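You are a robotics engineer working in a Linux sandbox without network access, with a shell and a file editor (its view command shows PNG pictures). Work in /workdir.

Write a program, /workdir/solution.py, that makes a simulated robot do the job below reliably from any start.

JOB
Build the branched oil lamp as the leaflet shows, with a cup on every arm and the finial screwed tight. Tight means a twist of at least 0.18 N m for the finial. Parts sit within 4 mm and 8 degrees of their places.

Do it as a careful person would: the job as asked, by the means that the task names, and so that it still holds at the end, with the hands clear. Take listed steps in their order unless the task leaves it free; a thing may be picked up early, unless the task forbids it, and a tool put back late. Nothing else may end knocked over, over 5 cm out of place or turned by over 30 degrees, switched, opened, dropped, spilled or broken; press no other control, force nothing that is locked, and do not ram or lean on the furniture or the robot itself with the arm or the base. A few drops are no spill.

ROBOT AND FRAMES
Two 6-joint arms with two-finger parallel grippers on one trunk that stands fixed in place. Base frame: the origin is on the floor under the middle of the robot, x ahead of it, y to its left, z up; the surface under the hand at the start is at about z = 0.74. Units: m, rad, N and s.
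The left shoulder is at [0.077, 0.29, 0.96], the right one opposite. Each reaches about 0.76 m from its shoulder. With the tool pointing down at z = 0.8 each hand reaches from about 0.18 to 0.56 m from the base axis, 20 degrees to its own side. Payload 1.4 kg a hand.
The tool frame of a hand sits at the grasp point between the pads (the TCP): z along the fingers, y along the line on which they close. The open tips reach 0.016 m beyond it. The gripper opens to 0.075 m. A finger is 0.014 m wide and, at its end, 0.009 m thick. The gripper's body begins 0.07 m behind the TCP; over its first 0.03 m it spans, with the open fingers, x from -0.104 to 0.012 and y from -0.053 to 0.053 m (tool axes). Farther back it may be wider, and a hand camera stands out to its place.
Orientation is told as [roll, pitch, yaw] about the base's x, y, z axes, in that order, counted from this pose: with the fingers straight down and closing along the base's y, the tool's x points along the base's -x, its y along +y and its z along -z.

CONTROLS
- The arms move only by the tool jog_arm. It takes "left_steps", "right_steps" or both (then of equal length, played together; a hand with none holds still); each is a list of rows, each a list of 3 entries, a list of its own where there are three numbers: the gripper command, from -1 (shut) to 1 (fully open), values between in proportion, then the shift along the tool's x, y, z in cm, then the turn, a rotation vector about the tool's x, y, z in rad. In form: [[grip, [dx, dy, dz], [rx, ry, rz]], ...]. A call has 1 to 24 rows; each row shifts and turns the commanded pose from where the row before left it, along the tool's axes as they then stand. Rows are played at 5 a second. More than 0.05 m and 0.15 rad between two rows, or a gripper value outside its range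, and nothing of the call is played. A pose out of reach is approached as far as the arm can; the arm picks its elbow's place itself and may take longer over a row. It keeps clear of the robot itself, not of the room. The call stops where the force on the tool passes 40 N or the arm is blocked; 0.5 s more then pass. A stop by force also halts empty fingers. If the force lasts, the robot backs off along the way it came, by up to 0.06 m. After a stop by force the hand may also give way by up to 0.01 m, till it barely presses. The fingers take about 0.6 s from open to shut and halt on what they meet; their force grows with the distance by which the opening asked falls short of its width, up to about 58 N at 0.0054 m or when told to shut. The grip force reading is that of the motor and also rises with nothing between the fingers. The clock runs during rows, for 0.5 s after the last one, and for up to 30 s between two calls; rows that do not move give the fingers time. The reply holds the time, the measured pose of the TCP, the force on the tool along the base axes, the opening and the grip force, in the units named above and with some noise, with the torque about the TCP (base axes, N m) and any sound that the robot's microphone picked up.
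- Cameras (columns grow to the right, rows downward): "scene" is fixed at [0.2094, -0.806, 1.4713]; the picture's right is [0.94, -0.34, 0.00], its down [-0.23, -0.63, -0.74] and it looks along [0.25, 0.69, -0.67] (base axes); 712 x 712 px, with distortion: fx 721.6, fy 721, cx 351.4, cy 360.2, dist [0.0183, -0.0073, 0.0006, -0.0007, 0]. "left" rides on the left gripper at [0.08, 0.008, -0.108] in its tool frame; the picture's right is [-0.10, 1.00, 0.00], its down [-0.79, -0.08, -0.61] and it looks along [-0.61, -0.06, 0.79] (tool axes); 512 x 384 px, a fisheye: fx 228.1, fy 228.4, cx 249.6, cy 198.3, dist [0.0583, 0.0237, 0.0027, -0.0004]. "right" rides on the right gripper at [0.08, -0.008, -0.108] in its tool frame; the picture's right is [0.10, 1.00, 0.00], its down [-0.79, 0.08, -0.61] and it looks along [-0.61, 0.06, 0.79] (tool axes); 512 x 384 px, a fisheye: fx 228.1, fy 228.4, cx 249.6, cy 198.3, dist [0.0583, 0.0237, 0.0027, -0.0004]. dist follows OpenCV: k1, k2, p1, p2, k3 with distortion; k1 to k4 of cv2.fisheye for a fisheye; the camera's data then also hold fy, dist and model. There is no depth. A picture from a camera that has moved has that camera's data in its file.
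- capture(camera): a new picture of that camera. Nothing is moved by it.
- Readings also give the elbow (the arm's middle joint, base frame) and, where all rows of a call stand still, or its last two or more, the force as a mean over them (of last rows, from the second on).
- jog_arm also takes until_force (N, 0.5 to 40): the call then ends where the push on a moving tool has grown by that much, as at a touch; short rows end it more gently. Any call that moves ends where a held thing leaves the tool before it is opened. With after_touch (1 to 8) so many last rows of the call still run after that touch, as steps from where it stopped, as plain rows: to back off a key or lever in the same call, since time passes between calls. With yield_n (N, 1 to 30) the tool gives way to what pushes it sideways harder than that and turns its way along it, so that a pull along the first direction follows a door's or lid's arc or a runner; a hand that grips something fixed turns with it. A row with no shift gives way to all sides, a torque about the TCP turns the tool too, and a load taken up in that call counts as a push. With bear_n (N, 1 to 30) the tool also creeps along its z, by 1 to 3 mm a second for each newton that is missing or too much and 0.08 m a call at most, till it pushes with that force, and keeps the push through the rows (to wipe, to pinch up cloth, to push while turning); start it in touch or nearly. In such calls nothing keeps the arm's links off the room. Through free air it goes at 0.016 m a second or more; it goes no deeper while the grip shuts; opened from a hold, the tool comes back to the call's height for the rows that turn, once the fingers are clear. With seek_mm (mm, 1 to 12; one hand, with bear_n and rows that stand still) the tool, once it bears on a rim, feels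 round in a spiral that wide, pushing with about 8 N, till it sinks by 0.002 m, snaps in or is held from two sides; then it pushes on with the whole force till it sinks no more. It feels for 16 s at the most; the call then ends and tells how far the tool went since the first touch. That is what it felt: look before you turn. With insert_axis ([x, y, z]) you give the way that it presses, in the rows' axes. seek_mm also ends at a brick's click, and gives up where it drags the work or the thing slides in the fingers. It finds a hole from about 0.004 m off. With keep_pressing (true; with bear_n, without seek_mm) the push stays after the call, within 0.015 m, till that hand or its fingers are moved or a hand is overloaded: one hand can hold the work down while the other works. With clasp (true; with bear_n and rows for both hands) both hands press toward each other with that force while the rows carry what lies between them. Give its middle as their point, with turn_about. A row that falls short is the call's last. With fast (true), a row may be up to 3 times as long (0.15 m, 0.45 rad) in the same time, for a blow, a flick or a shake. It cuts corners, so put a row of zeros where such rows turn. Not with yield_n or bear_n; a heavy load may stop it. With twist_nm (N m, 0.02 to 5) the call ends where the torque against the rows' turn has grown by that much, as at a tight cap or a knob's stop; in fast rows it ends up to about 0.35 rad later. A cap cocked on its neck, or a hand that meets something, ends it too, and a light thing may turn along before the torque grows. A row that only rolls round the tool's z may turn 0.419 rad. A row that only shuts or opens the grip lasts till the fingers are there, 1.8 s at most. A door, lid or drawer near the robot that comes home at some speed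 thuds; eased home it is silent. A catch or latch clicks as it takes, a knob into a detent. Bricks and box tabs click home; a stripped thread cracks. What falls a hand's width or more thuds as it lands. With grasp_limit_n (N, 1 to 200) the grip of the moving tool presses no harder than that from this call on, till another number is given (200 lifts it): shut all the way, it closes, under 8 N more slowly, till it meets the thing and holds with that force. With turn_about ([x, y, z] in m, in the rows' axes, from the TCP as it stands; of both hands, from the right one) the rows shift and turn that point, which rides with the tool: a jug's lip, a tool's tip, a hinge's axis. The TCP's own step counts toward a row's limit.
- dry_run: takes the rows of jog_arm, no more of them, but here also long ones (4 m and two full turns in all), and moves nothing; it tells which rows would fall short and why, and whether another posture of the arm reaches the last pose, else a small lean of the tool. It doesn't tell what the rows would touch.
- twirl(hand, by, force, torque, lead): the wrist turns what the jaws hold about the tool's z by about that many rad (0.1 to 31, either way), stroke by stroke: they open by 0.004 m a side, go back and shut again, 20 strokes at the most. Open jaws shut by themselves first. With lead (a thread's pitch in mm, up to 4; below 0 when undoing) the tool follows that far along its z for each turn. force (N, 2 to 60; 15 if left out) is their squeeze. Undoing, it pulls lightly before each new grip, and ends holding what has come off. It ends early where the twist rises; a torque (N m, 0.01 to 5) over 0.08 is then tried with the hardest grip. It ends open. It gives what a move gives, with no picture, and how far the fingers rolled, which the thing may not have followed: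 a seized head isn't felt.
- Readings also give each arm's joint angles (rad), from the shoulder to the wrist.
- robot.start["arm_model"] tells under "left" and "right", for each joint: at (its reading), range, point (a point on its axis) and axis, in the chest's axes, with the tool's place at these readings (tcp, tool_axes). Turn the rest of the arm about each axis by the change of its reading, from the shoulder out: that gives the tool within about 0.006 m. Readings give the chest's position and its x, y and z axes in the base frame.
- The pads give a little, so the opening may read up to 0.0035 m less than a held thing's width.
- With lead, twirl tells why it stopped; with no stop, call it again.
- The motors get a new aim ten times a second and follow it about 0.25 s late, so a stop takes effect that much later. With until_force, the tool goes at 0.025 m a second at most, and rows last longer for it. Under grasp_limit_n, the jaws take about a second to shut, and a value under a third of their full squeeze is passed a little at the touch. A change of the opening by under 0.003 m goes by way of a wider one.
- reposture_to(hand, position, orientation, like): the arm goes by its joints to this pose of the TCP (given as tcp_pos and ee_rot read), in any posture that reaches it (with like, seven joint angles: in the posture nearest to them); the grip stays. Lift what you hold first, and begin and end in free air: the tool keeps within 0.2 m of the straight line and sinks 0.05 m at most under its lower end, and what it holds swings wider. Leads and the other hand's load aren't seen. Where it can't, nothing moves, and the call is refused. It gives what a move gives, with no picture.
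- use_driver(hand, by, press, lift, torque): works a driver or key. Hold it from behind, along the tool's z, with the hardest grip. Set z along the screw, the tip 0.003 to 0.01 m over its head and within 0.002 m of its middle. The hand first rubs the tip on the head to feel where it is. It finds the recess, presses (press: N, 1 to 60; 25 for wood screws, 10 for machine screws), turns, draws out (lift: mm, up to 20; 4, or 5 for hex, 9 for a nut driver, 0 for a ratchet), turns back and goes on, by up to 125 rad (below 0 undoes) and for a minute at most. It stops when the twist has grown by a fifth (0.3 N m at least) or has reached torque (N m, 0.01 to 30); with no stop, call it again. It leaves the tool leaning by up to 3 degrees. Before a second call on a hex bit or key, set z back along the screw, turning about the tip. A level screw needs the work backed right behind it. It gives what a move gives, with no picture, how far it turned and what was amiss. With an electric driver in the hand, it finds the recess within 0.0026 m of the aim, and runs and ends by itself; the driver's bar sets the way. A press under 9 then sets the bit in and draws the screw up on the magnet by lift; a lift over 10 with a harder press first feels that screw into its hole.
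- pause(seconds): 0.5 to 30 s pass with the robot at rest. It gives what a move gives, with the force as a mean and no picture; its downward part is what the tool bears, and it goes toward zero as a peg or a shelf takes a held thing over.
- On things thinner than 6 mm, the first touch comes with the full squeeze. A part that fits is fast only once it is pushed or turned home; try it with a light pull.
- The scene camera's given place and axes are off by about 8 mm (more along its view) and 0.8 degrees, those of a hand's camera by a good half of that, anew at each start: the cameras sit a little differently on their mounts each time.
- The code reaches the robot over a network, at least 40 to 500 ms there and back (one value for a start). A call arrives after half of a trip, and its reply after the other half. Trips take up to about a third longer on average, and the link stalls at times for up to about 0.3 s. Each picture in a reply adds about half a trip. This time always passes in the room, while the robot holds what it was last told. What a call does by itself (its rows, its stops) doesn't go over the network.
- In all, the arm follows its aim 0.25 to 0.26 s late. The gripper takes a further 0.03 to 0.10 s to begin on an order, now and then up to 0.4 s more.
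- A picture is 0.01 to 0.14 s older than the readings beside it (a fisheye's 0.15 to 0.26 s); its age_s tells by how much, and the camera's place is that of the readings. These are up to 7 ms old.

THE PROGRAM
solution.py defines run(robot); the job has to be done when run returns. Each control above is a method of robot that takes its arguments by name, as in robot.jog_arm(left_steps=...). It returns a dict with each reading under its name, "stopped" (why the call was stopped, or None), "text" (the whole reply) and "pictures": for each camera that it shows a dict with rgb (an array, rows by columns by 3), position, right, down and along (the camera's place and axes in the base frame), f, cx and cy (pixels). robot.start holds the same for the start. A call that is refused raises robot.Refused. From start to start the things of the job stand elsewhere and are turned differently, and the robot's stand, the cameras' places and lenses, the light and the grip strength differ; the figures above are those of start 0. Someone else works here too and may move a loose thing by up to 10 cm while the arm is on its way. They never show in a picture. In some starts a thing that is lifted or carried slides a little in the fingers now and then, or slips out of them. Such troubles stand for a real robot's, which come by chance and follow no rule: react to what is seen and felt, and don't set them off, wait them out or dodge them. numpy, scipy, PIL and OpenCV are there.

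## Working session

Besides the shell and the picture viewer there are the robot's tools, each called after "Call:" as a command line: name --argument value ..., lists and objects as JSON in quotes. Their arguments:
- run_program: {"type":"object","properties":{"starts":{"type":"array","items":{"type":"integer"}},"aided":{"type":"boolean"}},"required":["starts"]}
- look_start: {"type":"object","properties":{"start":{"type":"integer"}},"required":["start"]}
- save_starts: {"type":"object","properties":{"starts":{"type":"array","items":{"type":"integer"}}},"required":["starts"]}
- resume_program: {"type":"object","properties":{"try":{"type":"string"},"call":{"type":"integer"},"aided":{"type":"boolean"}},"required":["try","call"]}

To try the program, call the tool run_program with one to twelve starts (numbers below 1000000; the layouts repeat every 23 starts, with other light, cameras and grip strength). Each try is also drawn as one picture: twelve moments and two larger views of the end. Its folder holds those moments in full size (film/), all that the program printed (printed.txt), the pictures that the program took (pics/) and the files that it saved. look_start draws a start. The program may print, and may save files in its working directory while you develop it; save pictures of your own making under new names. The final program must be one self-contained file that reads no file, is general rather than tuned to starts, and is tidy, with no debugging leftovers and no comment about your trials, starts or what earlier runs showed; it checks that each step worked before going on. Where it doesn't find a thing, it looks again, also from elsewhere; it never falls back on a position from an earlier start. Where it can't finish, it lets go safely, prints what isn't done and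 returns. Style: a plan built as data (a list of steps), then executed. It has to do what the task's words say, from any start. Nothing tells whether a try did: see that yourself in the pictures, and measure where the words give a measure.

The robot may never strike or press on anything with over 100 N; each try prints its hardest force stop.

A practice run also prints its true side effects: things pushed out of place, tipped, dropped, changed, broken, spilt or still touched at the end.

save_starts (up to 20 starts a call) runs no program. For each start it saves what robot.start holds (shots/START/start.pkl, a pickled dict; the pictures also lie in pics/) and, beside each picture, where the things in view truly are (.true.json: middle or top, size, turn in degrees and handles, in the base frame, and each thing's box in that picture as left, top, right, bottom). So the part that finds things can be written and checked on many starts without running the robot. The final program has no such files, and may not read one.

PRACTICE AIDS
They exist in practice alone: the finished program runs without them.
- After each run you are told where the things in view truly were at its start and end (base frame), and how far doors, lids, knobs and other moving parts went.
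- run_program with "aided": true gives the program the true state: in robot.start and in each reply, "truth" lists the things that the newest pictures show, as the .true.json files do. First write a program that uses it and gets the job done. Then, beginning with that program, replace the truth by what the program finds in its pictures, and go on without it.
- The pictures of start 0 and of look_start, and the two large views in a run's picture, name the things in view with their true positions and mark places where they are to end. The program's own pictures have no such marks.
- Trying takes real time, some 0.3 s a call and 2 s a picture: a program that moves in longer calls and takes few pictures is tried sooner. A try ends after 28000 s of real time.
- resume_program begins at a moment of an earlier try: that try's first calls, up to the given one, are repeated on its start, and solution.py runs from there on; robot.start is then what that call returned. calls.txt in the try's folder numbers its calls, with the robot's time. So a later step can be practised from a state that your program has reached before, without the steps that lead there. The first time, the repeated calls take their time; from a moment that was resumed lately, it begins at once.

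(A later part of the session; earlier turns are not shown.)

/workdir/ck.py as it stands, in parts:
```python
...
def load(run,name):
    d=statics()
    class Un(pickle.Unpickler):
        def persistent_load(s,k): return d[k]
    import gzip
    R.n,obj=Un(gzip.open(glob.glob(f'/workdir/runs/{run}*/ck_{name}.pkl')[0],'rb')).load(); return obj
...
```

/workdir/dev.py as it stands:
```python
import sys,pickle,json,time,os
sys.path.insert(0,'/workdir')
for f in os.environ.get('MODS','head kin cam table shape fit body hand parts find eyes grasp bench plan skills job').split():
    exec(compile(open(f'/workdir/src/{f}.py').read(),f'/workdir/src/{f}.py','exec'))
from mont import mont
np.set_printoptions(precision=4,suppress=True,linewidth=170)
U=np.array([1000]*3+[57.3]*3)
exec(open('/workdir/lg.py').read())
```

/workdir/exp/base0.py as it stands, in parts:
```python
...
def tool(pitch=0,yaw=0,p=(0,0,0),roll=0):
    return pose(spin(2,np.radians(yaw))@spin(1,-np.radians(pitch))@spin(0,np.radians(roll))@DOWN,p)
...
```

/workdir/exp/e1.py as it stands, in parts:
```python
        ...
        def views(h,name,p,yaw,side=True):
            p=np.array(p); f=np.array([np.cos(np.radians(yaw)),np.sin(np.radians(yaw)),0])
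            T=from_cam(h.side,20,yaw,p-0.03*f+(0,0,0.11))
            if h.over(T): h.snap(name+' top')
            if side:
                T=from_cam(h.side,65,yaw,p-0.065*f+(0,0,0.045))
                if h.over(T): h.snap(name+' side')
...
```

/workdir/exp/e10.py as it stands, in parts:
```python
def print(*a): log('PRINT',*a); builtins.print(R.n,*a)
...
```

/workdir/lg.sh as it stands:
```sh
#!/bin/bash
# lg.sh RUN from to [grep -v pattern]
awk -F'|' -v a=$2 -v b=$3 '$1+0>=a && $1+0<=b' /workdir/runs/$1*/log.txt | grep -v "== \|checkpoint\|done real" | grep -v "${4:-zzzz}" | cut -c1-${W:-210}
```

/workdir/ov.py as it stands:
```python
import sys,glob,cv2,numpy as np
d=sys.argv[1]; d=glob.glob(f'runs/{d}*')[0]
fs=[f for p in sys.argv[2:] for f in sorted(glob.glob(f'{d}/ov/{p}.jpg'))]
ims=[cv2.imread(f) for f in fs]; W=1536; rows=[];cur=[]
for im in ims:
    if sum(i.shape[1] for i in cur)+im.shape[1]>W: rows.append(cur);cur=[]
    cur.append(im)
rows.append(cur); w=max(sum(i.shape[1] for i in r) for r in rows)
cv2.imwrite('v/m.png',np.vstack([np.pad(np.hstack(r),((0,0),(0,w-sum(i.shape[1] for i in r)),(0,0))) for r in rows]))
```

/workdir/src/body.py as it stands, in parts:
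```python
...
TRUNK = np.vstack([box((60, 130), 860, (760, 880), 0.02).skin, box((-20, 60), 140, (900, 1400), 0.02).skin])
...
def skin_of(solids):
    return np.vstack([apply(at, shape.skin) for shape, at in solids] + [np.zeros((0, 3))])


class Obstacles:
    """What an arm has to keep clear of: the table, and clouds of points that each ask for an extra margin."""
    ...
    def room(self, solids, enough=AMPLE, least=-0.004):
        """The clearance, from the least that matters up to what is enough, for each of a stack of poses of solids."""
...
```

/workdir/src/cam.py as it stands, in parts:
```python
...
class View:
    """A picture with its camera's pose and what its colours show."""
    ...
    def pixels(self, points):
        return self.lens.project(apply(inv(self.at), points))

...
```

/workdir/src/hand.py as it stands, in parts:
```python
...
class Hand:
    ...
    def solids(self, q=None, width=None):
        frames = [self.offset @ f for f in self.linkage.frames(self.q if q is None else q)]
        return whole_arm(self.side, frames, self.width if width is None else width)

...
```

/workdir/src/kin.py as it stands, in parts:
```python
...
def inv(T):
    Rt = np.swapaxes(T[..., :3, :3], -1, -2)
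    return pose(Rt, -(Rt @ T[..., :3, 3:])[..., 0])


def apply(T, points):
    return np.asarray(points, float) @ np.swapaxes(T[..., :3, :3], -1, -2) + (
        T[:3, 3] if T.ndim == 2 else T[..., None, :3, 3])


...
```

View /workdir/runs/021_start26/film.png

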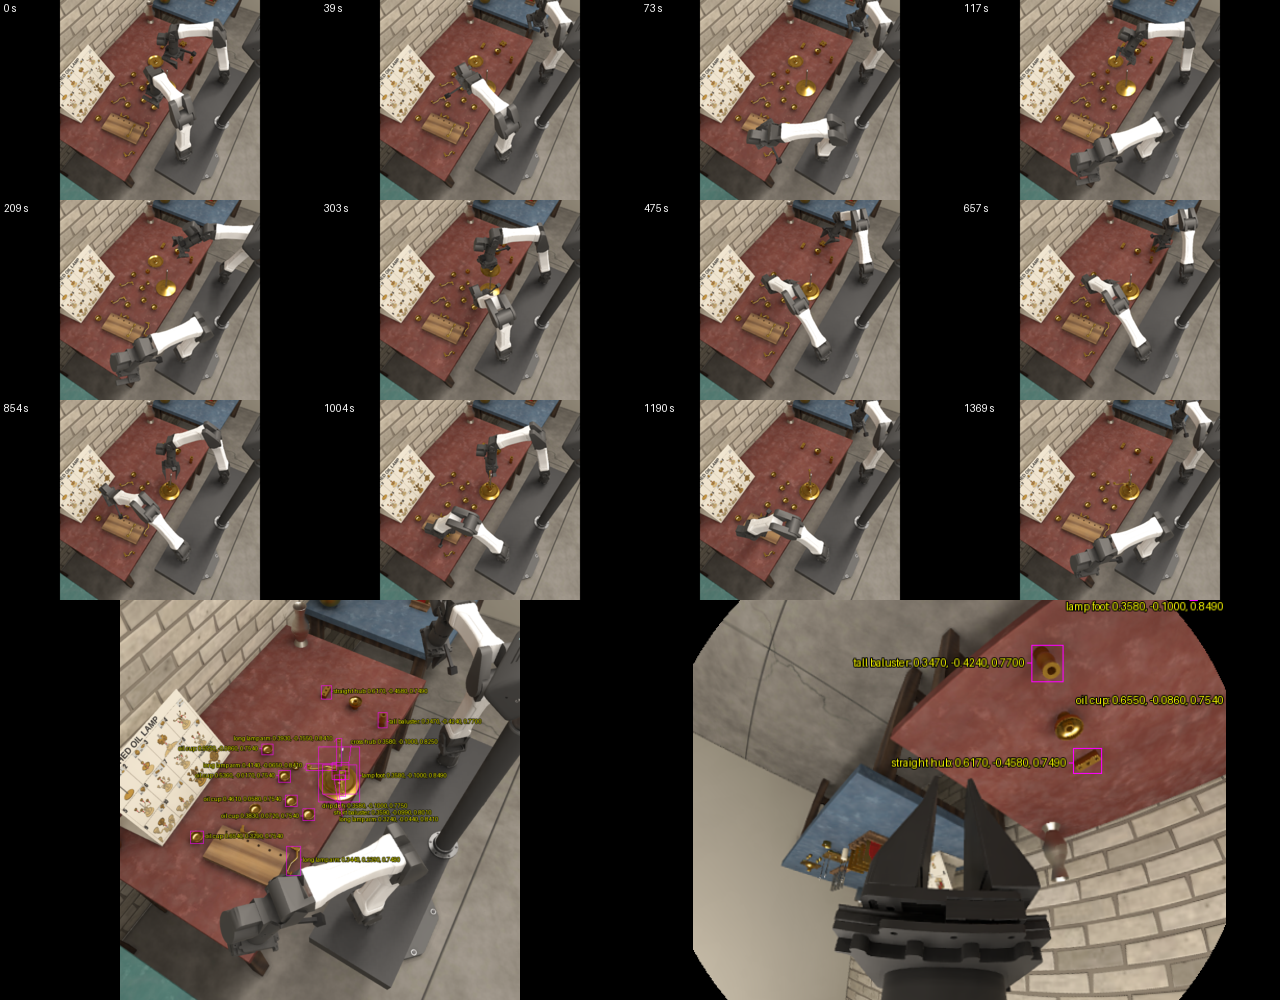

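```bash
cd /workdir && W=200 ./lg.sh 021_start24 68 110 "plan_" | head -40; echo ...; W=200 ./lg.sh 021_start24 250 454 "settle\|glide\|plan_\|fit.*loc \[1\]" | head -80
```

```text
71|230   fit cross hub [-0.  0. -0.  0. -0.  0.] l=0.85 s=0.83/218 loc [1]
72|235    settle [-0.4 -0.3 -1. ]
73|235   fit cross hub [ 0.   0.2 -0.1  0.  -0.  -0. ] l=0.87 s=0.80/220 loc [1]
74|240    settle [ 0.3  0.5 -0.3]
75|242   width 57.6 of 58.2
76|244    STOP jog_arm stopped in row 4 (right hand): the held thing left the tool; the comma
76|244    glide [4.9 1.  4.4] F [-4. -3.  1.] w 25.7
77|244   fit cross hub [-0.1 -0.2  0.3 -0.2 -0.1  0.2] l=0.02 s=0.26/106 loc [1]
77|244 PRINT place the foot: the cross hub does not sit in the fingers as it should
77|244  > put_down right
79|254 PRINT find the parts: the cross hub slipped out of the fingers
92|293  search 5 found [] missing {'cross hub': 1}
92|293  search 0 found [] missing {'cross hub': 1}
104|329  search 5 found [] missing {'cross hub': 1}
...
252|711   end [-0.06  2.01  0.37 -0.37 -0.04  0.  ]
257|715   fit dish [ 0.  -0.1 -0.1 -0.1  0.  -0. ] l=0.43 s=0.65/284,0.55/240 loc [0, 0]
257|715   sits [-0.02  0.02 -0.91 -0.21 -0.07 -0.23]
257|715    true off [('foot', array([  0.5,  -0.4, -96.7])), ('dish', array([ 1.2, -0.6, -0.2]))]
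257|715  > pick right short baluster[ 639. -156.  755.] grasp pinch [ 0.  0. 15.] z [-0.08  0.49 -0.87] d 9.4
268|751   width 32.3 of 35.8
270|752  > seat right short baluster pivot -0.53 drop 0.000 tilt 31
276|766   fit short baluster [ 0.3 -0.1  0.8  0.  -0.2 -0. ] l=0.64 s=0.85/77,0.37/34 | rod [-0.1  0.2 -0.   0.   0.   0.1] l=0.00 s=0.40/295,0.47/295 loc [0, 1]
276|766   fit short baluster [ 0.  -0.  -0.  -0.1 -0.1 -0. ] l=0.64 s=0.86/76,0.37/34 | rod [ 0.1 -0.  -0.   0.   0.   0.1] l=0.00 s=0.40/294,0.46/294 loc [0, 1]
276|766   fit rod [ 0.2 -0.2 -0.  -0.   0.   0.1] l=0.00 s=0.41/293,0.47/293 loc [0, 1]
276|766   fit short baluster [ 0.   0.1 -0.   0.1 -0.1 -0. ] l=0.64 s=0.85/77,0.38/34 | rod [ 0.  -0.  -0.   0.  -0.   0.1] l=0.00 s=0.40/294,0.46/294 loc [0, 1]
276|766   off [ 0.47 -0.33 27.15 -0.05 -0.36 -0.78]
282|781   fit short baluster [-0.5  0.7 -0.5  0.1 -0.1  0.1] l=0.62 s=0.00/0,0.88/37,0.32/67 | rod [-0.4 -0.  -0.1  0.   0.   0.1] l=0.04 s=0.42/236,0.50/293,0.63/279 loc [0, 0, 1]
282|781   off [-0.02  0.99  3.3   0.27 -0.21  0.13]
284|788   tap [0. 0.] [-1.03  1.02 -5.82]
292|804   fit short baluster [ 0.1  0.1  0.1  0.8 -0.2 -0. ] l=0.68 s=0.71/22 loc [0]
297|816   end [ 0.23  0.92  0.8   0.29 -0.25  0.11]
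302|820   fit short baluster [-0.1 -0.2  0.  -0.   0.  -0.1] l=0.43 s=0.65/89,0.74/65 loc [0, 0]
302|820   sits [ 0.03 -0.04 -0.12 -0.08 -0.15 -0.1 ]
302|820    true off [('foot', array([  0.2,  -0.6, -96.8])), ('short baluster', array([-0.1, -0.9,  0.4]))]
302|820  > pick right cross hub[ 305. -494.  749.] grasp pinch [ 0.  0. 10.] z [-0.29  0.   -0.96] d 10.1
312|851   width 58.0 of 58.2
314|853  > put_down right
323|873  > pick right cross hub[ 310. -494.  749.] grasp pinch [ 0.  0. 10.] z [ 0.    0.23 -0.97] d 10.3
331|894   width 57.3 of 58.2
333|896  > seat right cross hub pivot -0.78 drop 0.000 tilt 12
340|912   fit cross hub [-0.6 -0.2  1.1 -0.3  0.2 -0.2] l=0.86 s=0.88/110,0.85/46 | rod [ 0.1  0.3 -0.1 -0.   0.   0.1] l=-0.11 s=0.36/142,0.60/186 loc [0, 1]
340|912   off [-1.66 -1.64 25.41 -1.03 -0.19 -0.29]
346|926   fit cross hub [-0.5 -1.  -1.3  0.1 -0.1  0.2] l=0.83 s=0.91/180,0.62/75,0.91/109 | rod [-0.5 -1.2  0.   0.  -0.   0. ] l=-0.04 s=0.31/105,0.50/166,0.59/155 loc [0, 0, 1]
346|926   off [ 0.11  0.42  0.83 -0.07  0.05  0.15]
350|940   tap [0. 0.] [-1.03  0.33 -6.89]
357|954   fit cross hub [ 0.3  0.1 -0.  -0.   0.1 -0.1] l=0.82 s=0.84/47 loc [0]
361|965   end [ 0.03  1.09  0.07  0.35  0.05 -0.1 ]
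366|970   fit cross hub [-0.1 -0.  -0.   0.1 -0.   0.1] l=0.32 s=0.59/161,0.84/75 loc [0, 0]
366|970   sits [-0.1  -0.03 -0.55  0.5   0.45  0.58]
366|970    true off [('foot', array([ -0.3,  -1.5, -96.8])), ('cross hub', array([-0.7, -1.8, -0.2]))]
366|970  > pick left long arm[621.  15. 749.] grasp pinch [85.  2. 27.] z [ 0.   -0.67  0.74] d 9.9
375|999   width 17.7 of 18.8
377|1000  > hand_over left grasp pinch [ 0.  0. 12.] z [-0.04  0.   -1.  ] d 10.1
384|1022   fit long arm [-0.4 -0.5 -0.4 -0.2 -0.   0.2] l=0.69 s=0.80/72,0.56/129 loc [1, 1]
386|1027   fit long arm [-0.2 -0.1  0.  -0.2 -0.   0.1] l=0.71 s=0.82/72,0.60/128 loc [1, 1]
390|1042   width 11.3 of 11.2
394|1045   fit long arm [ 0.2  0.5 -0.1 -0.1 -0.   0.2] l=0.36 s=0.88/27,0.37/11 loc [1, 1]
396|1054  > seat right long arm pivot -0.00 drop 0.000 tilt 3
403|1074   fit long arm [-0.6  0.1 -0.8  1.   0.6  0.2] l=0.61 s=0.00/0,0.53/167 | cross hub [ 0.2  0.5 -0.5 -1.1  0.3  0. ] l=0.21 s=0.61/163,0.78/190 loc [0, 0]
403|1074   off [-0.01 -1.58 28.4   0.73  2.19 -0.44]
412|1106   fit long arm [ 0.9 -0.4 -0.2  0.6  0.2 -0.2] l=0.63 s=0.00/1,0.66/160,0.60/133 | cross hub [ 0.4  0.8  0.5  0.3  0.1 -0.1] l=0.21 s=0.72/173,0.77/174,0.76/184 loc [0, 0, 1]
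412|1106   off [-0.02 -0.64  1.77  0.07  0.39  0.14]
415|1116   tap [0. 0.] [-0.26 -0.82 -6.58]
418|1120   fit long arm [ 0.   0.1 -0.2  0.3  0.1 -0.1] l=0.62 s=0.00/0,0.71/120 | cross hub [ 0.3 -0.3 -0.1 -0.  -0.4 -0.5] l=0.24 s=0.75/161,0.65/166 loc [0, 0]
418|1120   plugged [ 0.33 -0.01  0.94 -0.29  0.5   0.25]
418|1120   end [ 0.33 -0.01  0.94 -0.29  0.5   0.25]
423|1125   fit long arm [ 0.2 -0.4 -0.1 -0.3  0.5 -0.3] l=0.81 s=0.95/9,0.75/211 loc [0, 0]
423|1125   sits [ 0.19 -0.03 -0.08 -0.42  3.81 -0.62]
423|1125    true off [('foot', array([  0.7,  -1. , -96.8])), ('long arm', array([ 0.5, -0.8,  0. ]))]
423|1125  > pick left long arm[408. 227. 769.] grasp pinch [ 0.  0. 12.] z [-0.79  0.   -0.62] d 11.9
428|1142   fit long arm [-0.   0.1  0.  -0.   0.3  0. ] l=0.38 s=0.35/145 loc [0]
429|1144 PRINT mount long arm 2 of 4: the long arm is not where it was
445|1187  search 5 found [('long arm', [407.0, 227.0, 769.0], 0.69)] missing {}
445|1187    true off [('foot', array([  0.7,  -1. , -96.8]))]
445|1187  > pick left long arm[407. 227. 769.] grasp pinch [ 0.  0. 12.] z [-0.76  0.   -0.66] d 10.4
449|1201   fit long arm [ 0.   0.3  0.1  0.   0.  -0. ] l=0.62 s=0.49/150 loc [0]
451|1207   fit long arm [ 0.1  0.3 -0.  -0.1 -0.2 -0.5] l=0.40 s=0.28/69 loc [0]
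452|1209 PRINT mount long arm 2 of 4: the long arm is not where it was
454|1218 PRINT undone ['mount long arm 2 of 4'] 16
454|1218 end real 724 wait 602 cpu 125
```

```bash
cd /workdir && W=160 ./lg.sh 021_start24 105 200 "settle\|glide\|plan_\|fit.*loc \[1\]" | head -20; grep -A3 "^76" runs/021_start24/calls.txt | cut -c1-300; ls runs/021_start24/views | head -30 | tr '\n' ' '; python3 - <<'E'
import cv2,numpy as np
ims=[cv2.imread(f'runs/021_start24/views/{n:04d}.png') for n in (73,77,82,428,449,451)]
cv2.imwrite('v/m.png',np.vstack([np.hstack(ims[:3]),np.hstack(ims[3:])]))
E
```

```text
117|366  search 5 found [('cross hub', [297.0, -181.0, 749.0], 0.92)] missing {}
117|366  search 5 found [] missing {}
117|366    true off [('foot', array([  0.6,  -0.3, -96.9]))]
117|366  > pick right cross hub[ 297. -181.  749.] grasp pinch [ 0.  0. 10.] z [ 0.  0. -1.] d 8.4
125|388   width 57.8 of 58.2
127|390  > put_down right
137|416  > pick right cup[310. -29. 754.] grasp pinch [ 0. -0. 24.] z [ 0.2  -0.08 -0.98] d 2.2
146|443   width 39.0 of 40.6
148|444  > put_down right
157|466  > pick left long arm[440.  29. 747.] grasp pinch [85. -0. 26.] z [ 0.   -0.99 -0.12] d 8.9
167|497   width 17.8 of 18.8
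169|499  > put_down left
178|518  > slide right grasp pinch [ 0.  0. 50.] z [ 0.88  0.   -0.47] d 5.6
184|534   fit foot [-0.1 -0.  -0.  -0.  -0.   0. ] l=0.19 s=0.80/257 loc [0]
184|534   fit foot [ 0.1 -0.1 -0.  -0.  -0.   0.4] l=0.19 s=0.78/256 | rod [ 0.  -0.1 -0.  -0.  -0.   0.4] l=-0.08 s=0.98/104 loc [0]
186|541   width 7.7 of 8.0
187|544   slid [-3.71 -3.08  1.03  0.84 -0.97  0.76] [  6.1  -0.6 -12.1] 0.0077
198|572   fit foot [-1.4 -2.5  0.1 -0.  -0.1 -0.8] l=0.68 s=0.98/69,0.89/138 | rod [-1.9 -2.5  0.3 -0.  -0.2 -0.8] l=-0.03 s=0.79/318,0.62/318 loc [1, 1]
198|572    true off [('foot', array([  0.3,   0.1, -96.9]))]
198|572  > pick right dish[ 623. -322.  751.] grasp pinch [ 0.  0. 16.] z [ 0.3  -0.39 -0.87] d 9.9
76 244.1 s jog_arm
77 244.4 s capture
78 251.5 s jog_arm
79 254.0 s jog_arm
0064.png 0067.png 0071.png 0073.png 0077.png 0082.png 0085.png 0088.png 0090.png 0092.png 0095.png 0097.png 0100.png 0102.png 0104.png 0107.png 0109.png 0112.png 0114.png 0117.png 0121.png 0123.png 0127.png 0130.png 0137.png 0142.png 0144.png 0148.png 0151.png 0157.png 
```

View /workdir/v/m.png

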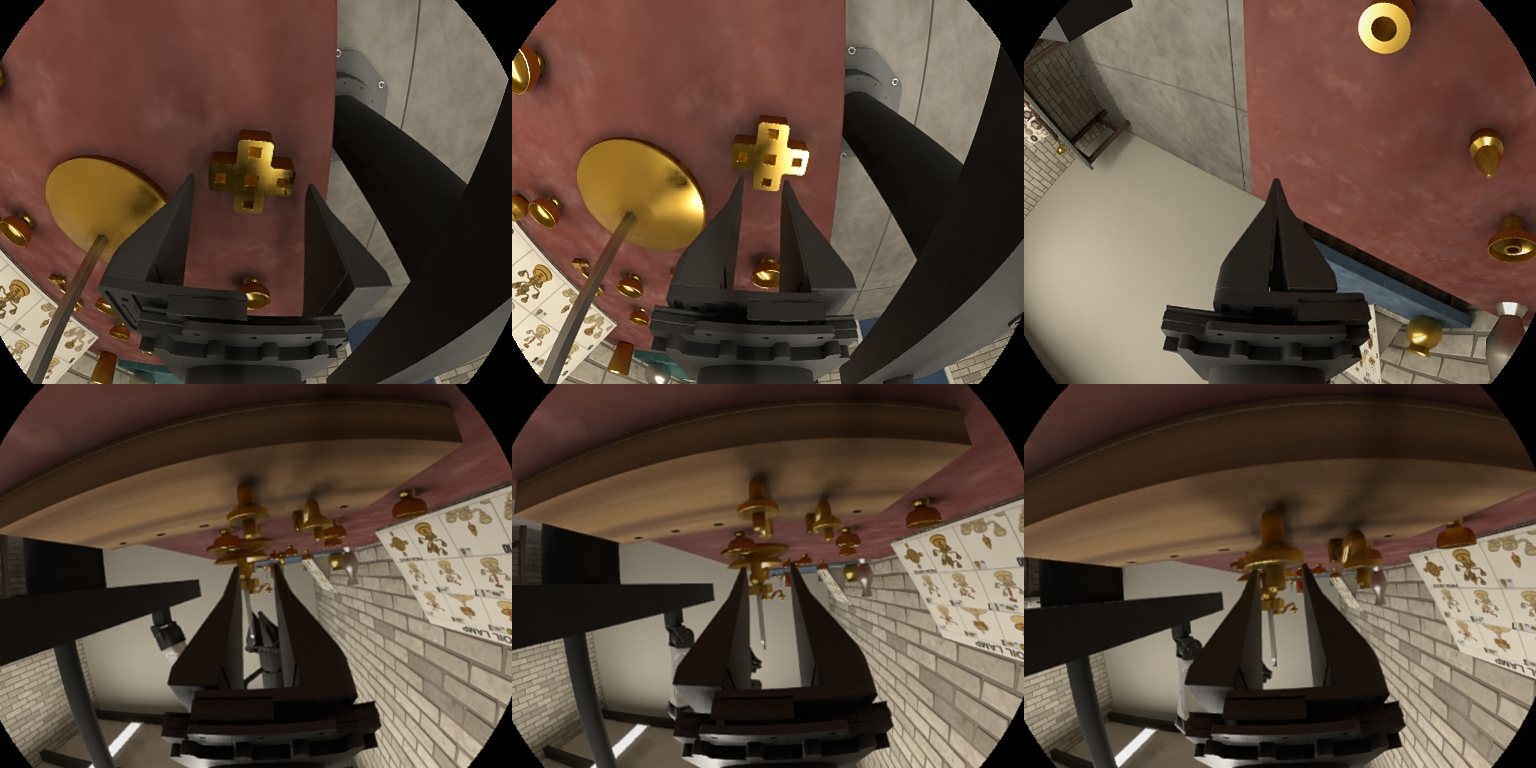

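```bash
cd /workdir && W=160 ./lg.sh 021_start26 337 354 "plan_" | tail -n +5; W=160 ./lg.sh 021_start26 433 444 "plan_";  W=160 ./lg.sh 021_start26 524 549 "plan_" ; python3 ov.py 021_start26 034\? 035\[0-4\] 043\[6-9\] 044\[0-4\] 052\[5-9\] 053\? 054\?
```

```text
341|833   fit long arm [ 0.1 -0.1 -0.1 -0.   0.3 -0.2] l=0.79 s=0.75/220 loc [1]
342|837    settle [ 0.5 -0.7 -1.4]
343|837   fit long arm [ 0.  -0.1 -0.   0.1  0.   0.1] l=0.84 s=0.81/217 loc [1]
343|837    settle [-14.8   7.8  15.9]
343|837 PRINT mount long arm 1 of 4: the left hand was held up
343|837  > pick left long arm[632. 125. 746.] grasp pinch [85. -0. 24.] z [ 0.   -0.86  0.51] d 13.3
346|854   fit long arm [ 0.   0.   0.   0.   0.1 -0.1] l=0.84 s=0.82/219 loc [1]
347|858    settle [1.7 0.3 0.7]
348|858   fit long arm [ 0.  -0.1 -0.   0.1 -0.1  0.2] l=0.83 s=0.80/218 loc [1]
351|870    settle [-0.4 -0.3 -1.2] [ 0.8 -0.6  2.1] [ 0.6 -0.1  1. ]
352|872   width 18.1 of 18.8
353|874    glide [2.1 0.9 0.2] F [-9.  1.  0.] w 18.1
354|874   fit long arm [ 0.  -0.4 -0.1  0.  -0.2  0.2] l=0.73 s=0.69/176 loc [1]
354|874  > hand_over left grasp pinch [ 0.  0. 12.] z [ 0.  0. -1.] d 7.9
436|1072   fit long arm [ 0.6  0.5 -0.3  0.4  0.   0.1] l=0.80 s=0.73/175 loc [1]
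437|1077    settle [-0.6 -0.1 -1.1]
438|1077   fit long arm [ 0.3  0.2 -0.1  0.2  0.1  0. ] l=0.83 s=0.77/126 loc [1]
441|1088    settle [0.7 0.6 3.2] [-0.3 -0.3 -2.2] [-0.8 -0.4 -1.9]
442|1090   width 6.3 of 6.9
443|1091    glide [1.7 1.6 3.3] F [10.  4. -2.] w 6.2
444|1091   fit long arm [ 0.2 -0.  -0.1 -0.2  0.1  0.2] l=0.22 s=0.22/58 loc [1]
444|1091 PRINT mount long arm 3 of 4: the long arm does not sit in the fingers as it should
444|1091  > put_down right
527|1304   fit long arm [ 0.1 -0.  -0.2 -0.2 -0.2 -0.1] l=0.81 s=0.78/236 loc [1]
528|1309    settle [ 0.1 -0.4 -0.1]
529|1309   fit long arm [ 0.1 -0.1 -0.3 -0.1  0.  -0.1] l=0.80 s=0.72/206 loc [1]
532|1321    settle [ 2.6  1.  15.3] [ 2.5  1.2 15.4] [ 1.5  0.9 15.2]
533|1323   width 13.8 of 18.8
535|1326    glide [ -4.6   0.9 -45.3] F [-0.  0. -1.] w 34.7
535|1326 PRINT mount long arm 4 of 4: the fingers did not close on the long arm as they should
535|1326  > pick left long arm[357. 219. 744.] grasp pinch [85. -0. 25.] z [ 0.    1.   -0.06] d 13.3
538|1334   fit long arm [ 0.1 -0.  -0.   0.3 -0.1  0. ] l=0.66 s=0.62/204 loc [1]
539|1339    settle [ 0.8  0.4 -0.4]
540|1339   fit long arm [-0.5  0.4  0.8 -0.5  1.  -0.3] l=0.80 s=0.70/202 loc [1]
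543|1351    settle [ 1.9 -1.5  8.5] [ 1.7 -1.2  8.4] [ 1.7 -1.   8.4]
544|1352   width 16.2 of 18.8
545|1354    STOP jog_arm stopped in row 4 (left hand): the held thing left the tool; the comman
545|1354    glide [ -0.9   1.1 -33.6] F [-6.  1.  2.] w 0.0
545|1354 PRINT mount long arm 4 of 4: the long arm slipped out of the fingers
549|1369 PRINT undone ['mount long arm 4 of 4'] 14
549|1369 end real 898 wait 734 cpu 166
```

View /workdir/v/m.png

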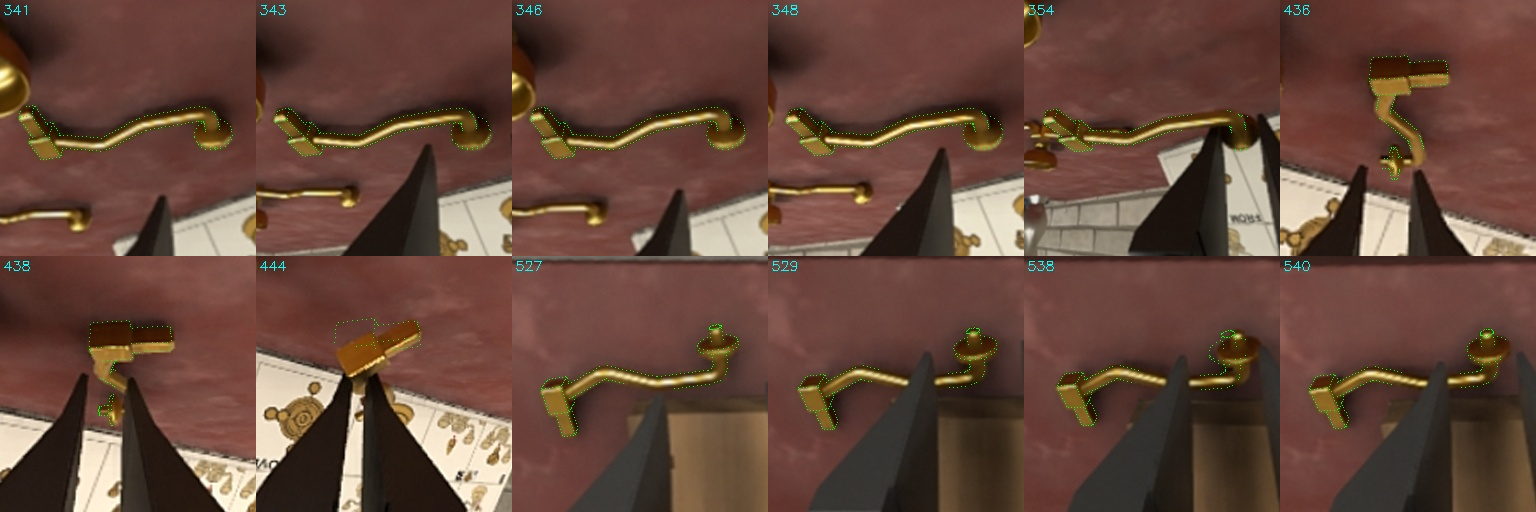

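```bash
cd /workdir && sed -n 232,329p src/find.py; cat > t24.py <<'E'
exec(open('/workdir/ck.py').read())
bench,=load('021_start26','444'); V={v['n']:v for v in pickle.load(open('/workdir/runs/021_start26/views.pkl','rb'))}
ims=[]
for n in (527,529,540):
    im=cv2.imread(f'/workdir/runs/021_start26/views/{n:04d}.png'); h=bench.hands[0]
    v=View(dict(rgb=im[...,::-1].copy()),h.lens,V[n]['at'],'left'); im=cv2.resize(im,None,fx=1,fy=1)
    P=bench.clutter.points; P=P[np.linalg.norm(P-[0.36,0.25,0.75],axis=1)<0.15]
    for uv in v.pixels(P).round().astype(int): cv2.circle(im,tuple(uv),0,(255,255,0))
    for s,at in bench.clutter.rack:
        for uv in v.pixels(apply(at,s.edges[:,0])).round().astype(int): cv2.circle(im,tuple(uv),0,(0,255,0))
    ims.append(im)
cv2.imwrite('/workdir/v/m.png',np.hstack(ims)); print([(s.skin.min(0),s.skin.max(0),at[:3,3]) for s,at in bench.clutter.rack])
E
python3 t24.py
```

```text
            grids, settled = [], set()
            for room, thing in sorted(offers, key=lambda offer: -offer[1].likeness):
                clash = any((other.shape.depth(apply(inv(other.at) @ thing.at, thing.shape.probes[0])) < 0).mean() > 0.08
                            for other in found if np.linalg.norm(other.middle - thing.middle) < 0.15)
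                if id(room) not in settled and wanted[thing.kind] and thing.likeness > self.LIKELY and not clash:
                    settled.add(id(room))
                    wanted[thing.kind] -= 1
                    found.append(thing)
                    self.account(*thing.solid)
                    grids.append(lattice(*room, 2 * self.CELL))
            self.log = getattr(self, 'log', []) + offers
            offers = []
        return found


# ---------------------------------------------------------------- what else is on the table

class Clutter:
    """The table's outline, the rack, and a height map of all that is not bare table."""
    CELL, CORNER, RACK_HEIGHT = 0.003, np.array([0.08, -0.96, TABLE]), 0.022

    def __init__(self, views):
        self.grid = lattice(self.CORNER, (1.04, 0.96, TABLE + 0.001), self.CELL)[:, :, 0]
        tables = [cv2.erode(view.table().astype(np.uint8), np.ones((3, 3), np.uint8)) for view in views]

        def share(images, points, reach=0.8):
            near = [view.sample(view.clear, points) * (np.linalg.norm(points - view.at[:3, 3], axis=-1) < reach) for view in views]
            return sum(view.sample(image, points) * w for view, image, w in zip(views, images, near)) / (sum(near) + 1e-6)

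        bare = share(tables, self.grid)
        broad, bare = ndimage.binary_opening(bare > 0.5, np.ones((11, 11))), bare > 0.05
        self.top = self.rectangle(ndimage.binary_dilation(broad & self.largest(bare), np.ones((5, 5))), -0.04, -0.001)
        inside = self.top[0].depth(apply(inv(self.top[1]), self.grid - 0.02 * EZ)) < -0.008
        self.bare, taken = bare & inside, ndimage.binary_opening(inside & ~bare & (self.grid[..., 0] > 0.24), np.ones((2, 2)))
        colours = [view.ratios(0.8) for view in views]
        wood = [((yellow > 0.15) & (view.evidence < 0)).astype(np.uint8) for view, (_, yellow) in zip(views, colours)]
        pale = [((red < -0.25) & (yellow < 0.15)).astype(np.uint8) for red, yellow in colours]
        wood = ndimage.binary_closing(share(wood, self.grid + self.RACK_HEIGHT * EZ, 0.6) > 0.5, np.ones((5, 5))) & inside
        wood = self.largest(ndimage.binary_opening(wood, np.ones((7, 7))))
        self.rack = [self.fit_rack(wood, views)] if wood.sum() * self.CELL ** 2 > 0.01 else []
        self.height, rising = np.zeros(bare.shape), taken.copy()
        for z in np.arange(0.01, 0.3, 0.01):
            self.height[rising] = z
            rising[rising] = share(tables, self.grid[rising] + z * EZ) < 0.05
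        leaflet = self.largest(taken & ndimage.binary_closing(share(pale, self.grid) > 0.5, np.ones((9, 9))))
        slope = np.cumsum(ndimage.binary_dilation(leaflet, np.ones((3, 15))), 0) * self.CELL * 1.9
        self.height = np.where(ndimage.binary_dilation(leaflet, np.ones((7, 3))), np.minimum(slope, 0.3), self.height)
        self.leaflet = ndimage.binary_dilation(leaflet, np.ones((3, 21)))
        for solid in self.rack:
            self.erase(*solid)

    @staticmethod
    def largest(mask):
        labels, n = ndimage.label(mask)
        return labels == 1 + np.bincount(labels.ravel())[1:].argmax() if n else mask

    def rectangle(self, mask, low, high):
        """The box, between two heights over the table, that just covers a mask's cells."""
        middle, sides, angle = cv2.minAreaRect(self.grid[mask][:, :2].copy())
        shape = box(*(1000 * (np.array(sides) + self.CELL)), (1000 * low, 1000 * high), min(sides) / 25)
        return shape, pose(spin(2, np.radians(angle)), np.r_[middle, TABLE])

    def fit_rack(self, mask, views):
        """The rack as its edges show it; failing that, as its colour does."""
        rough, at = self.rectangle(mask, 0, self.RACK_HEIGHT)
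        size = np.ptp(rough.skin, axis=0)
        rack = Guess(at @ pose(spin(2, np.pi / 2 * (size[0] > size[1]))), spread((8, 8, 0.2), (0.1, 0.1, 4)))
        shape = box(124, 250, (0, 1000 * self.RACK_HEIGHT), 0.005)
        sightings = [Sighting(view, shape, [(Guess(view.at, view.information), True), (rack, False)], brass=False)
                     for view in views if np.linalg.norm(view.at[:3, 3] - at[:3, 3]) < 0.5]
        fit(sightings, (12,) + WIDE)
        return (shape, rack.at) if borne_out(sightings) > 0.4 else (rough, at)

    def cells(self, points):
        return np.clip(((points - self.CORNER)[..., :2] / self.CELL).round().astype(np.int32), 0, np.array(self.bare.shape) - 1)

    def possible(self, points):
        """Where a part can be: anywhere but in the leaflet, whose drawings look like brass."""
        return ~self.leaflet[tuple(self.cells(points).T)]

    def erase(self, shape, at):
        """Takes what a known thing accounts for out of the height map."""
        cells = self.cells(apply(at, shape.skin)).astype(np.int32)
        covered = cv2.fillConvexPoly(np.zeros(self.height.shape, np.uint8), cv2.convexHull(cells[:, ::-1].copy()), 1)
        self.height[(widened(covered, 3) > 0) & (self.height < 0.15)] = 0

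    def update(self):
        """Renews the points on the height map, on the rack and on the wall behind the table."""
        back = self.grid[self.bare][:, 0].max()
        height = self.height * ndimage.binary_opening(self.height > 0, np.ones((4, 4)))
        doubtful = ndimage.binary_opening(height > 0, np.ones((9, 9))) & (self.grid[..., 0] > back - 0.16) & (height < 0.15)
        height = np.maximum(height, 0.2 * ndimage.binary_dilation(doubtful, np.ones((9, 9))))
        height = ndimage.maximum_filter(height, 2)[::2, ::2]
        lowest, points = ndimage.minimum_filter(height, 3), [skin_of(self.rack)]
        for below in np.arange(0, 0.3, 0.008):
            side = (height > 0) & (height - below > lowest - 0.004)
            points.append(self.grid[::2, ::2][side] + np.outer(height[side] - below, EZ))
        self.points = np.vstack(points + [lattice((back, -0.9, TABLE), (back + 0.001, 0.9, 1.4), 0.03).reshape(-1, 3)])
[(array([-0.06, -0.12,  0.  ]), array([0.06, 0.12, 0.02]), array([0.49, 0.29, 0.74]))]
```

View /workdir/v/m.png

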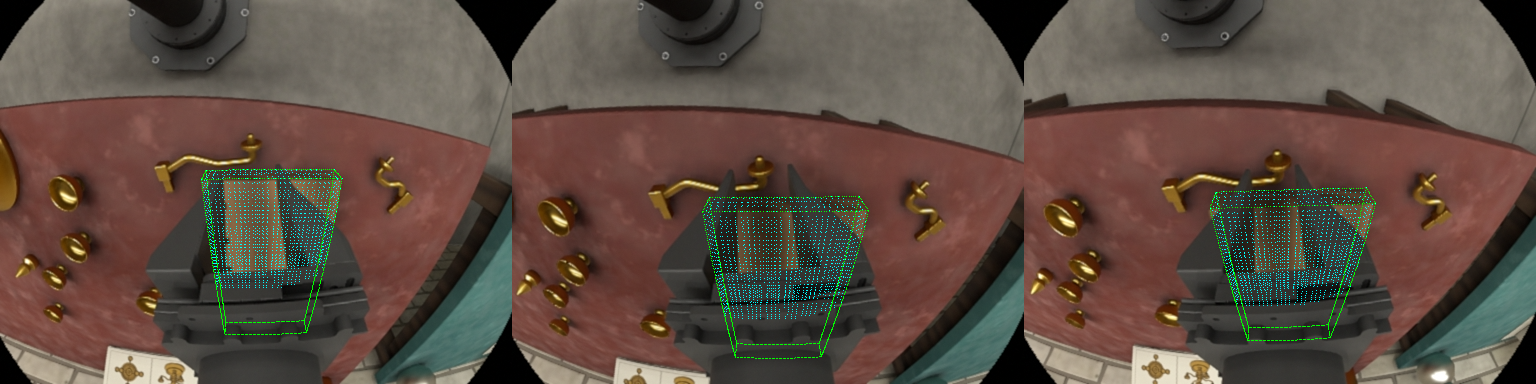

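```bash
cd /workdir && cat > t24.py <<'E'
exec(open('/workdir/ck.py').read())
bench,=load('021_start26','444'); V={v['n']:v for v in pickle.load(open('/workdir/runs/021_start26/views.pkl','rb'))}
M={m['n']:m for m in pickle.load(open('/workdir/runs/021_start26/moves.pkl','rb'))}
h=bench.hands[0]; arm=min(bench.things,key=lambda t:np.linalg.norm(t.middle-[0.354,0.22,0.747])); rs,rat=bench.clutter.rack[0]
for n in (528,530,531,532,533,539,541,543):
    m=M[n]; T=h.linkage.tool(m['q']); print(n,'tcp',T[:3,3]*1e3,'F',m['F'],'c-q',np.degrees(m['c']-m['q']))
    L=inv(T); P=apply(L,skin_of(bench.clutter.rack)); P=P[(np.abs(P[:,1])<0.03)]; k=np.argmax(P[:,0]-0.3*P[:,2]); print('   rack corner in tool',P[k]*1e3,'disc',apply(L@arm.place,[0.085,0,0.0235])*1e3,'tube',apply(L@arm.place,[0.065,0,0.007])*1e3,'tool z',T[:3,2])
    sol=h.solids(m['q'][None],0.0348)
    for t in bench.things:
        r=Obstacles((skin_of([t.solid]),0),table=False).room(sol)[0]
        if r<0.02: print('     near',t.kind,r*1e3)
    print('     fixed',bench.fixed.room(sol)*1e3, 'trunk',Obstacles((TRUNK,0),table=False).room(sol)*1e3)
E
python3 t24.py
```

```text
528 tcp [337.57 258.13 776.41] F [0.2 0.5 0. ] c-q [-0.08  0.16 -0.24  0.18 -0.01  0.07]
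   rack corner in tool [-26.02 -16.96  11.16] disc [ 0.29  0.9  26.7 ] tube [-16.39 -18.94  27.38] tool z [-0.14 -0.04 -0.99]
     near long arm 7.5211239033192125
     fixed [16.07] trunk [30.]
530 tcp [338.56 258.27 769.01] F [ 1.3 -0.1  9.4] c-q [ 0.06  2.23  0.74 -2.77 -0.39 -0.19]
   rack corner in tool [-24.08 -16.83   4.29] disc [ 2.45  0.96 19.51] tube [-14.4  -18.72  20.49] tool z [-0.14 -0.05 -0.99]
     near long arm 5.338767875650739
     fixed [10.83] trunk [30.]
531 tcp [338.53 258.47 769.08] F [ 0.8 -1.5 18.4] c-q [ 0.06  1.98  1.09 -3.2  -0.47 -0.23]
   rack corner in tool [-24.1  -17.06   4.2 ] disc [ 2.34  0.72 19.6 ] tube [-14.49 -18.98  20.44] tool z [-0.14 -0.05 -0.99]
     near long arm 5.094106908885459
     fixed [10.8] trunk [30.]
532 tcp [337.55 258.23 768.89] F [ 0.2  0.3 29. ] c-q [-0.09  1.53  1.61 -3.97 -0.63 -0.27]
   rack corner in tool [-25.12 -16.96   3.49] disc [ 1.16  0.71 19.27] tube [-15.7  -18.98  19.82] tool z [-0.15 -0.04 -0.99]
     near long arm 5.082836840822534
     fixed [11.3] trunk [30.]
533 tcp [336.77 264.1  768.85] F [ 0.04  1.71 29.25] c-q [ 0.66  0.01 -0.08 -0.2  -0.69  0.65]
   rack corner in tool [-25.12 -22.93   3.29] disc [ 1.13 -5.43 19.32] tube [-15.73 -25.12  19.63] tool z [-0.16 -0.03 -0.99]
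     near long arm 1.232341079449883
     fixed [11.18] trunk [30.]
539 tcp [338.7  260.59 775.61] F [-0.7  0.7  0.3] c-q [ 0.13  0.11 -0.23  0.25  0.08  0.1 ]
   rack corner in tool [-23.47 -19.34  12.52] disc [ 4.41 -2.07 25.82] tube [-12.3  -21.81  27.65] tool z [-0.05 -0.   -1.  ]
     near long arm 6.378686055904619
     fixed [14.39] trunk [30.]
541 tcp [337.6  263.36 767.12] F [ 0.2 -0.6  6.5] c-q [-0.09  1.07  0.74 -1.96  0.25 -0.09]
   rack corner in tool [-24.53 -21.37   3.97] disc [ 3.4  -4.41 17.56] tube [-13.92 -23.61  19.53] tool z [-0.07 -0.04 -1.  ]
     near long arm 1.6433112683156073
     fixed [11.01] trunk [30.]
543 tcp [337.41 263.79 766.96] F [ 0.6 -1.1 17.7] c-q [-0.23  1.02  0.78 -2.04 -0.14 -0.1 ]
   rack corner in tool [-24.7  -21.8    3.66] disc [ 3.26 -4.99 17.37] tube [-14.1  -24.17  19.21] tool z [-0.08 -0.03 -1.  ]
     near long arm 1.3686884253877942
     fixed [10.98] trunk [30.]
```

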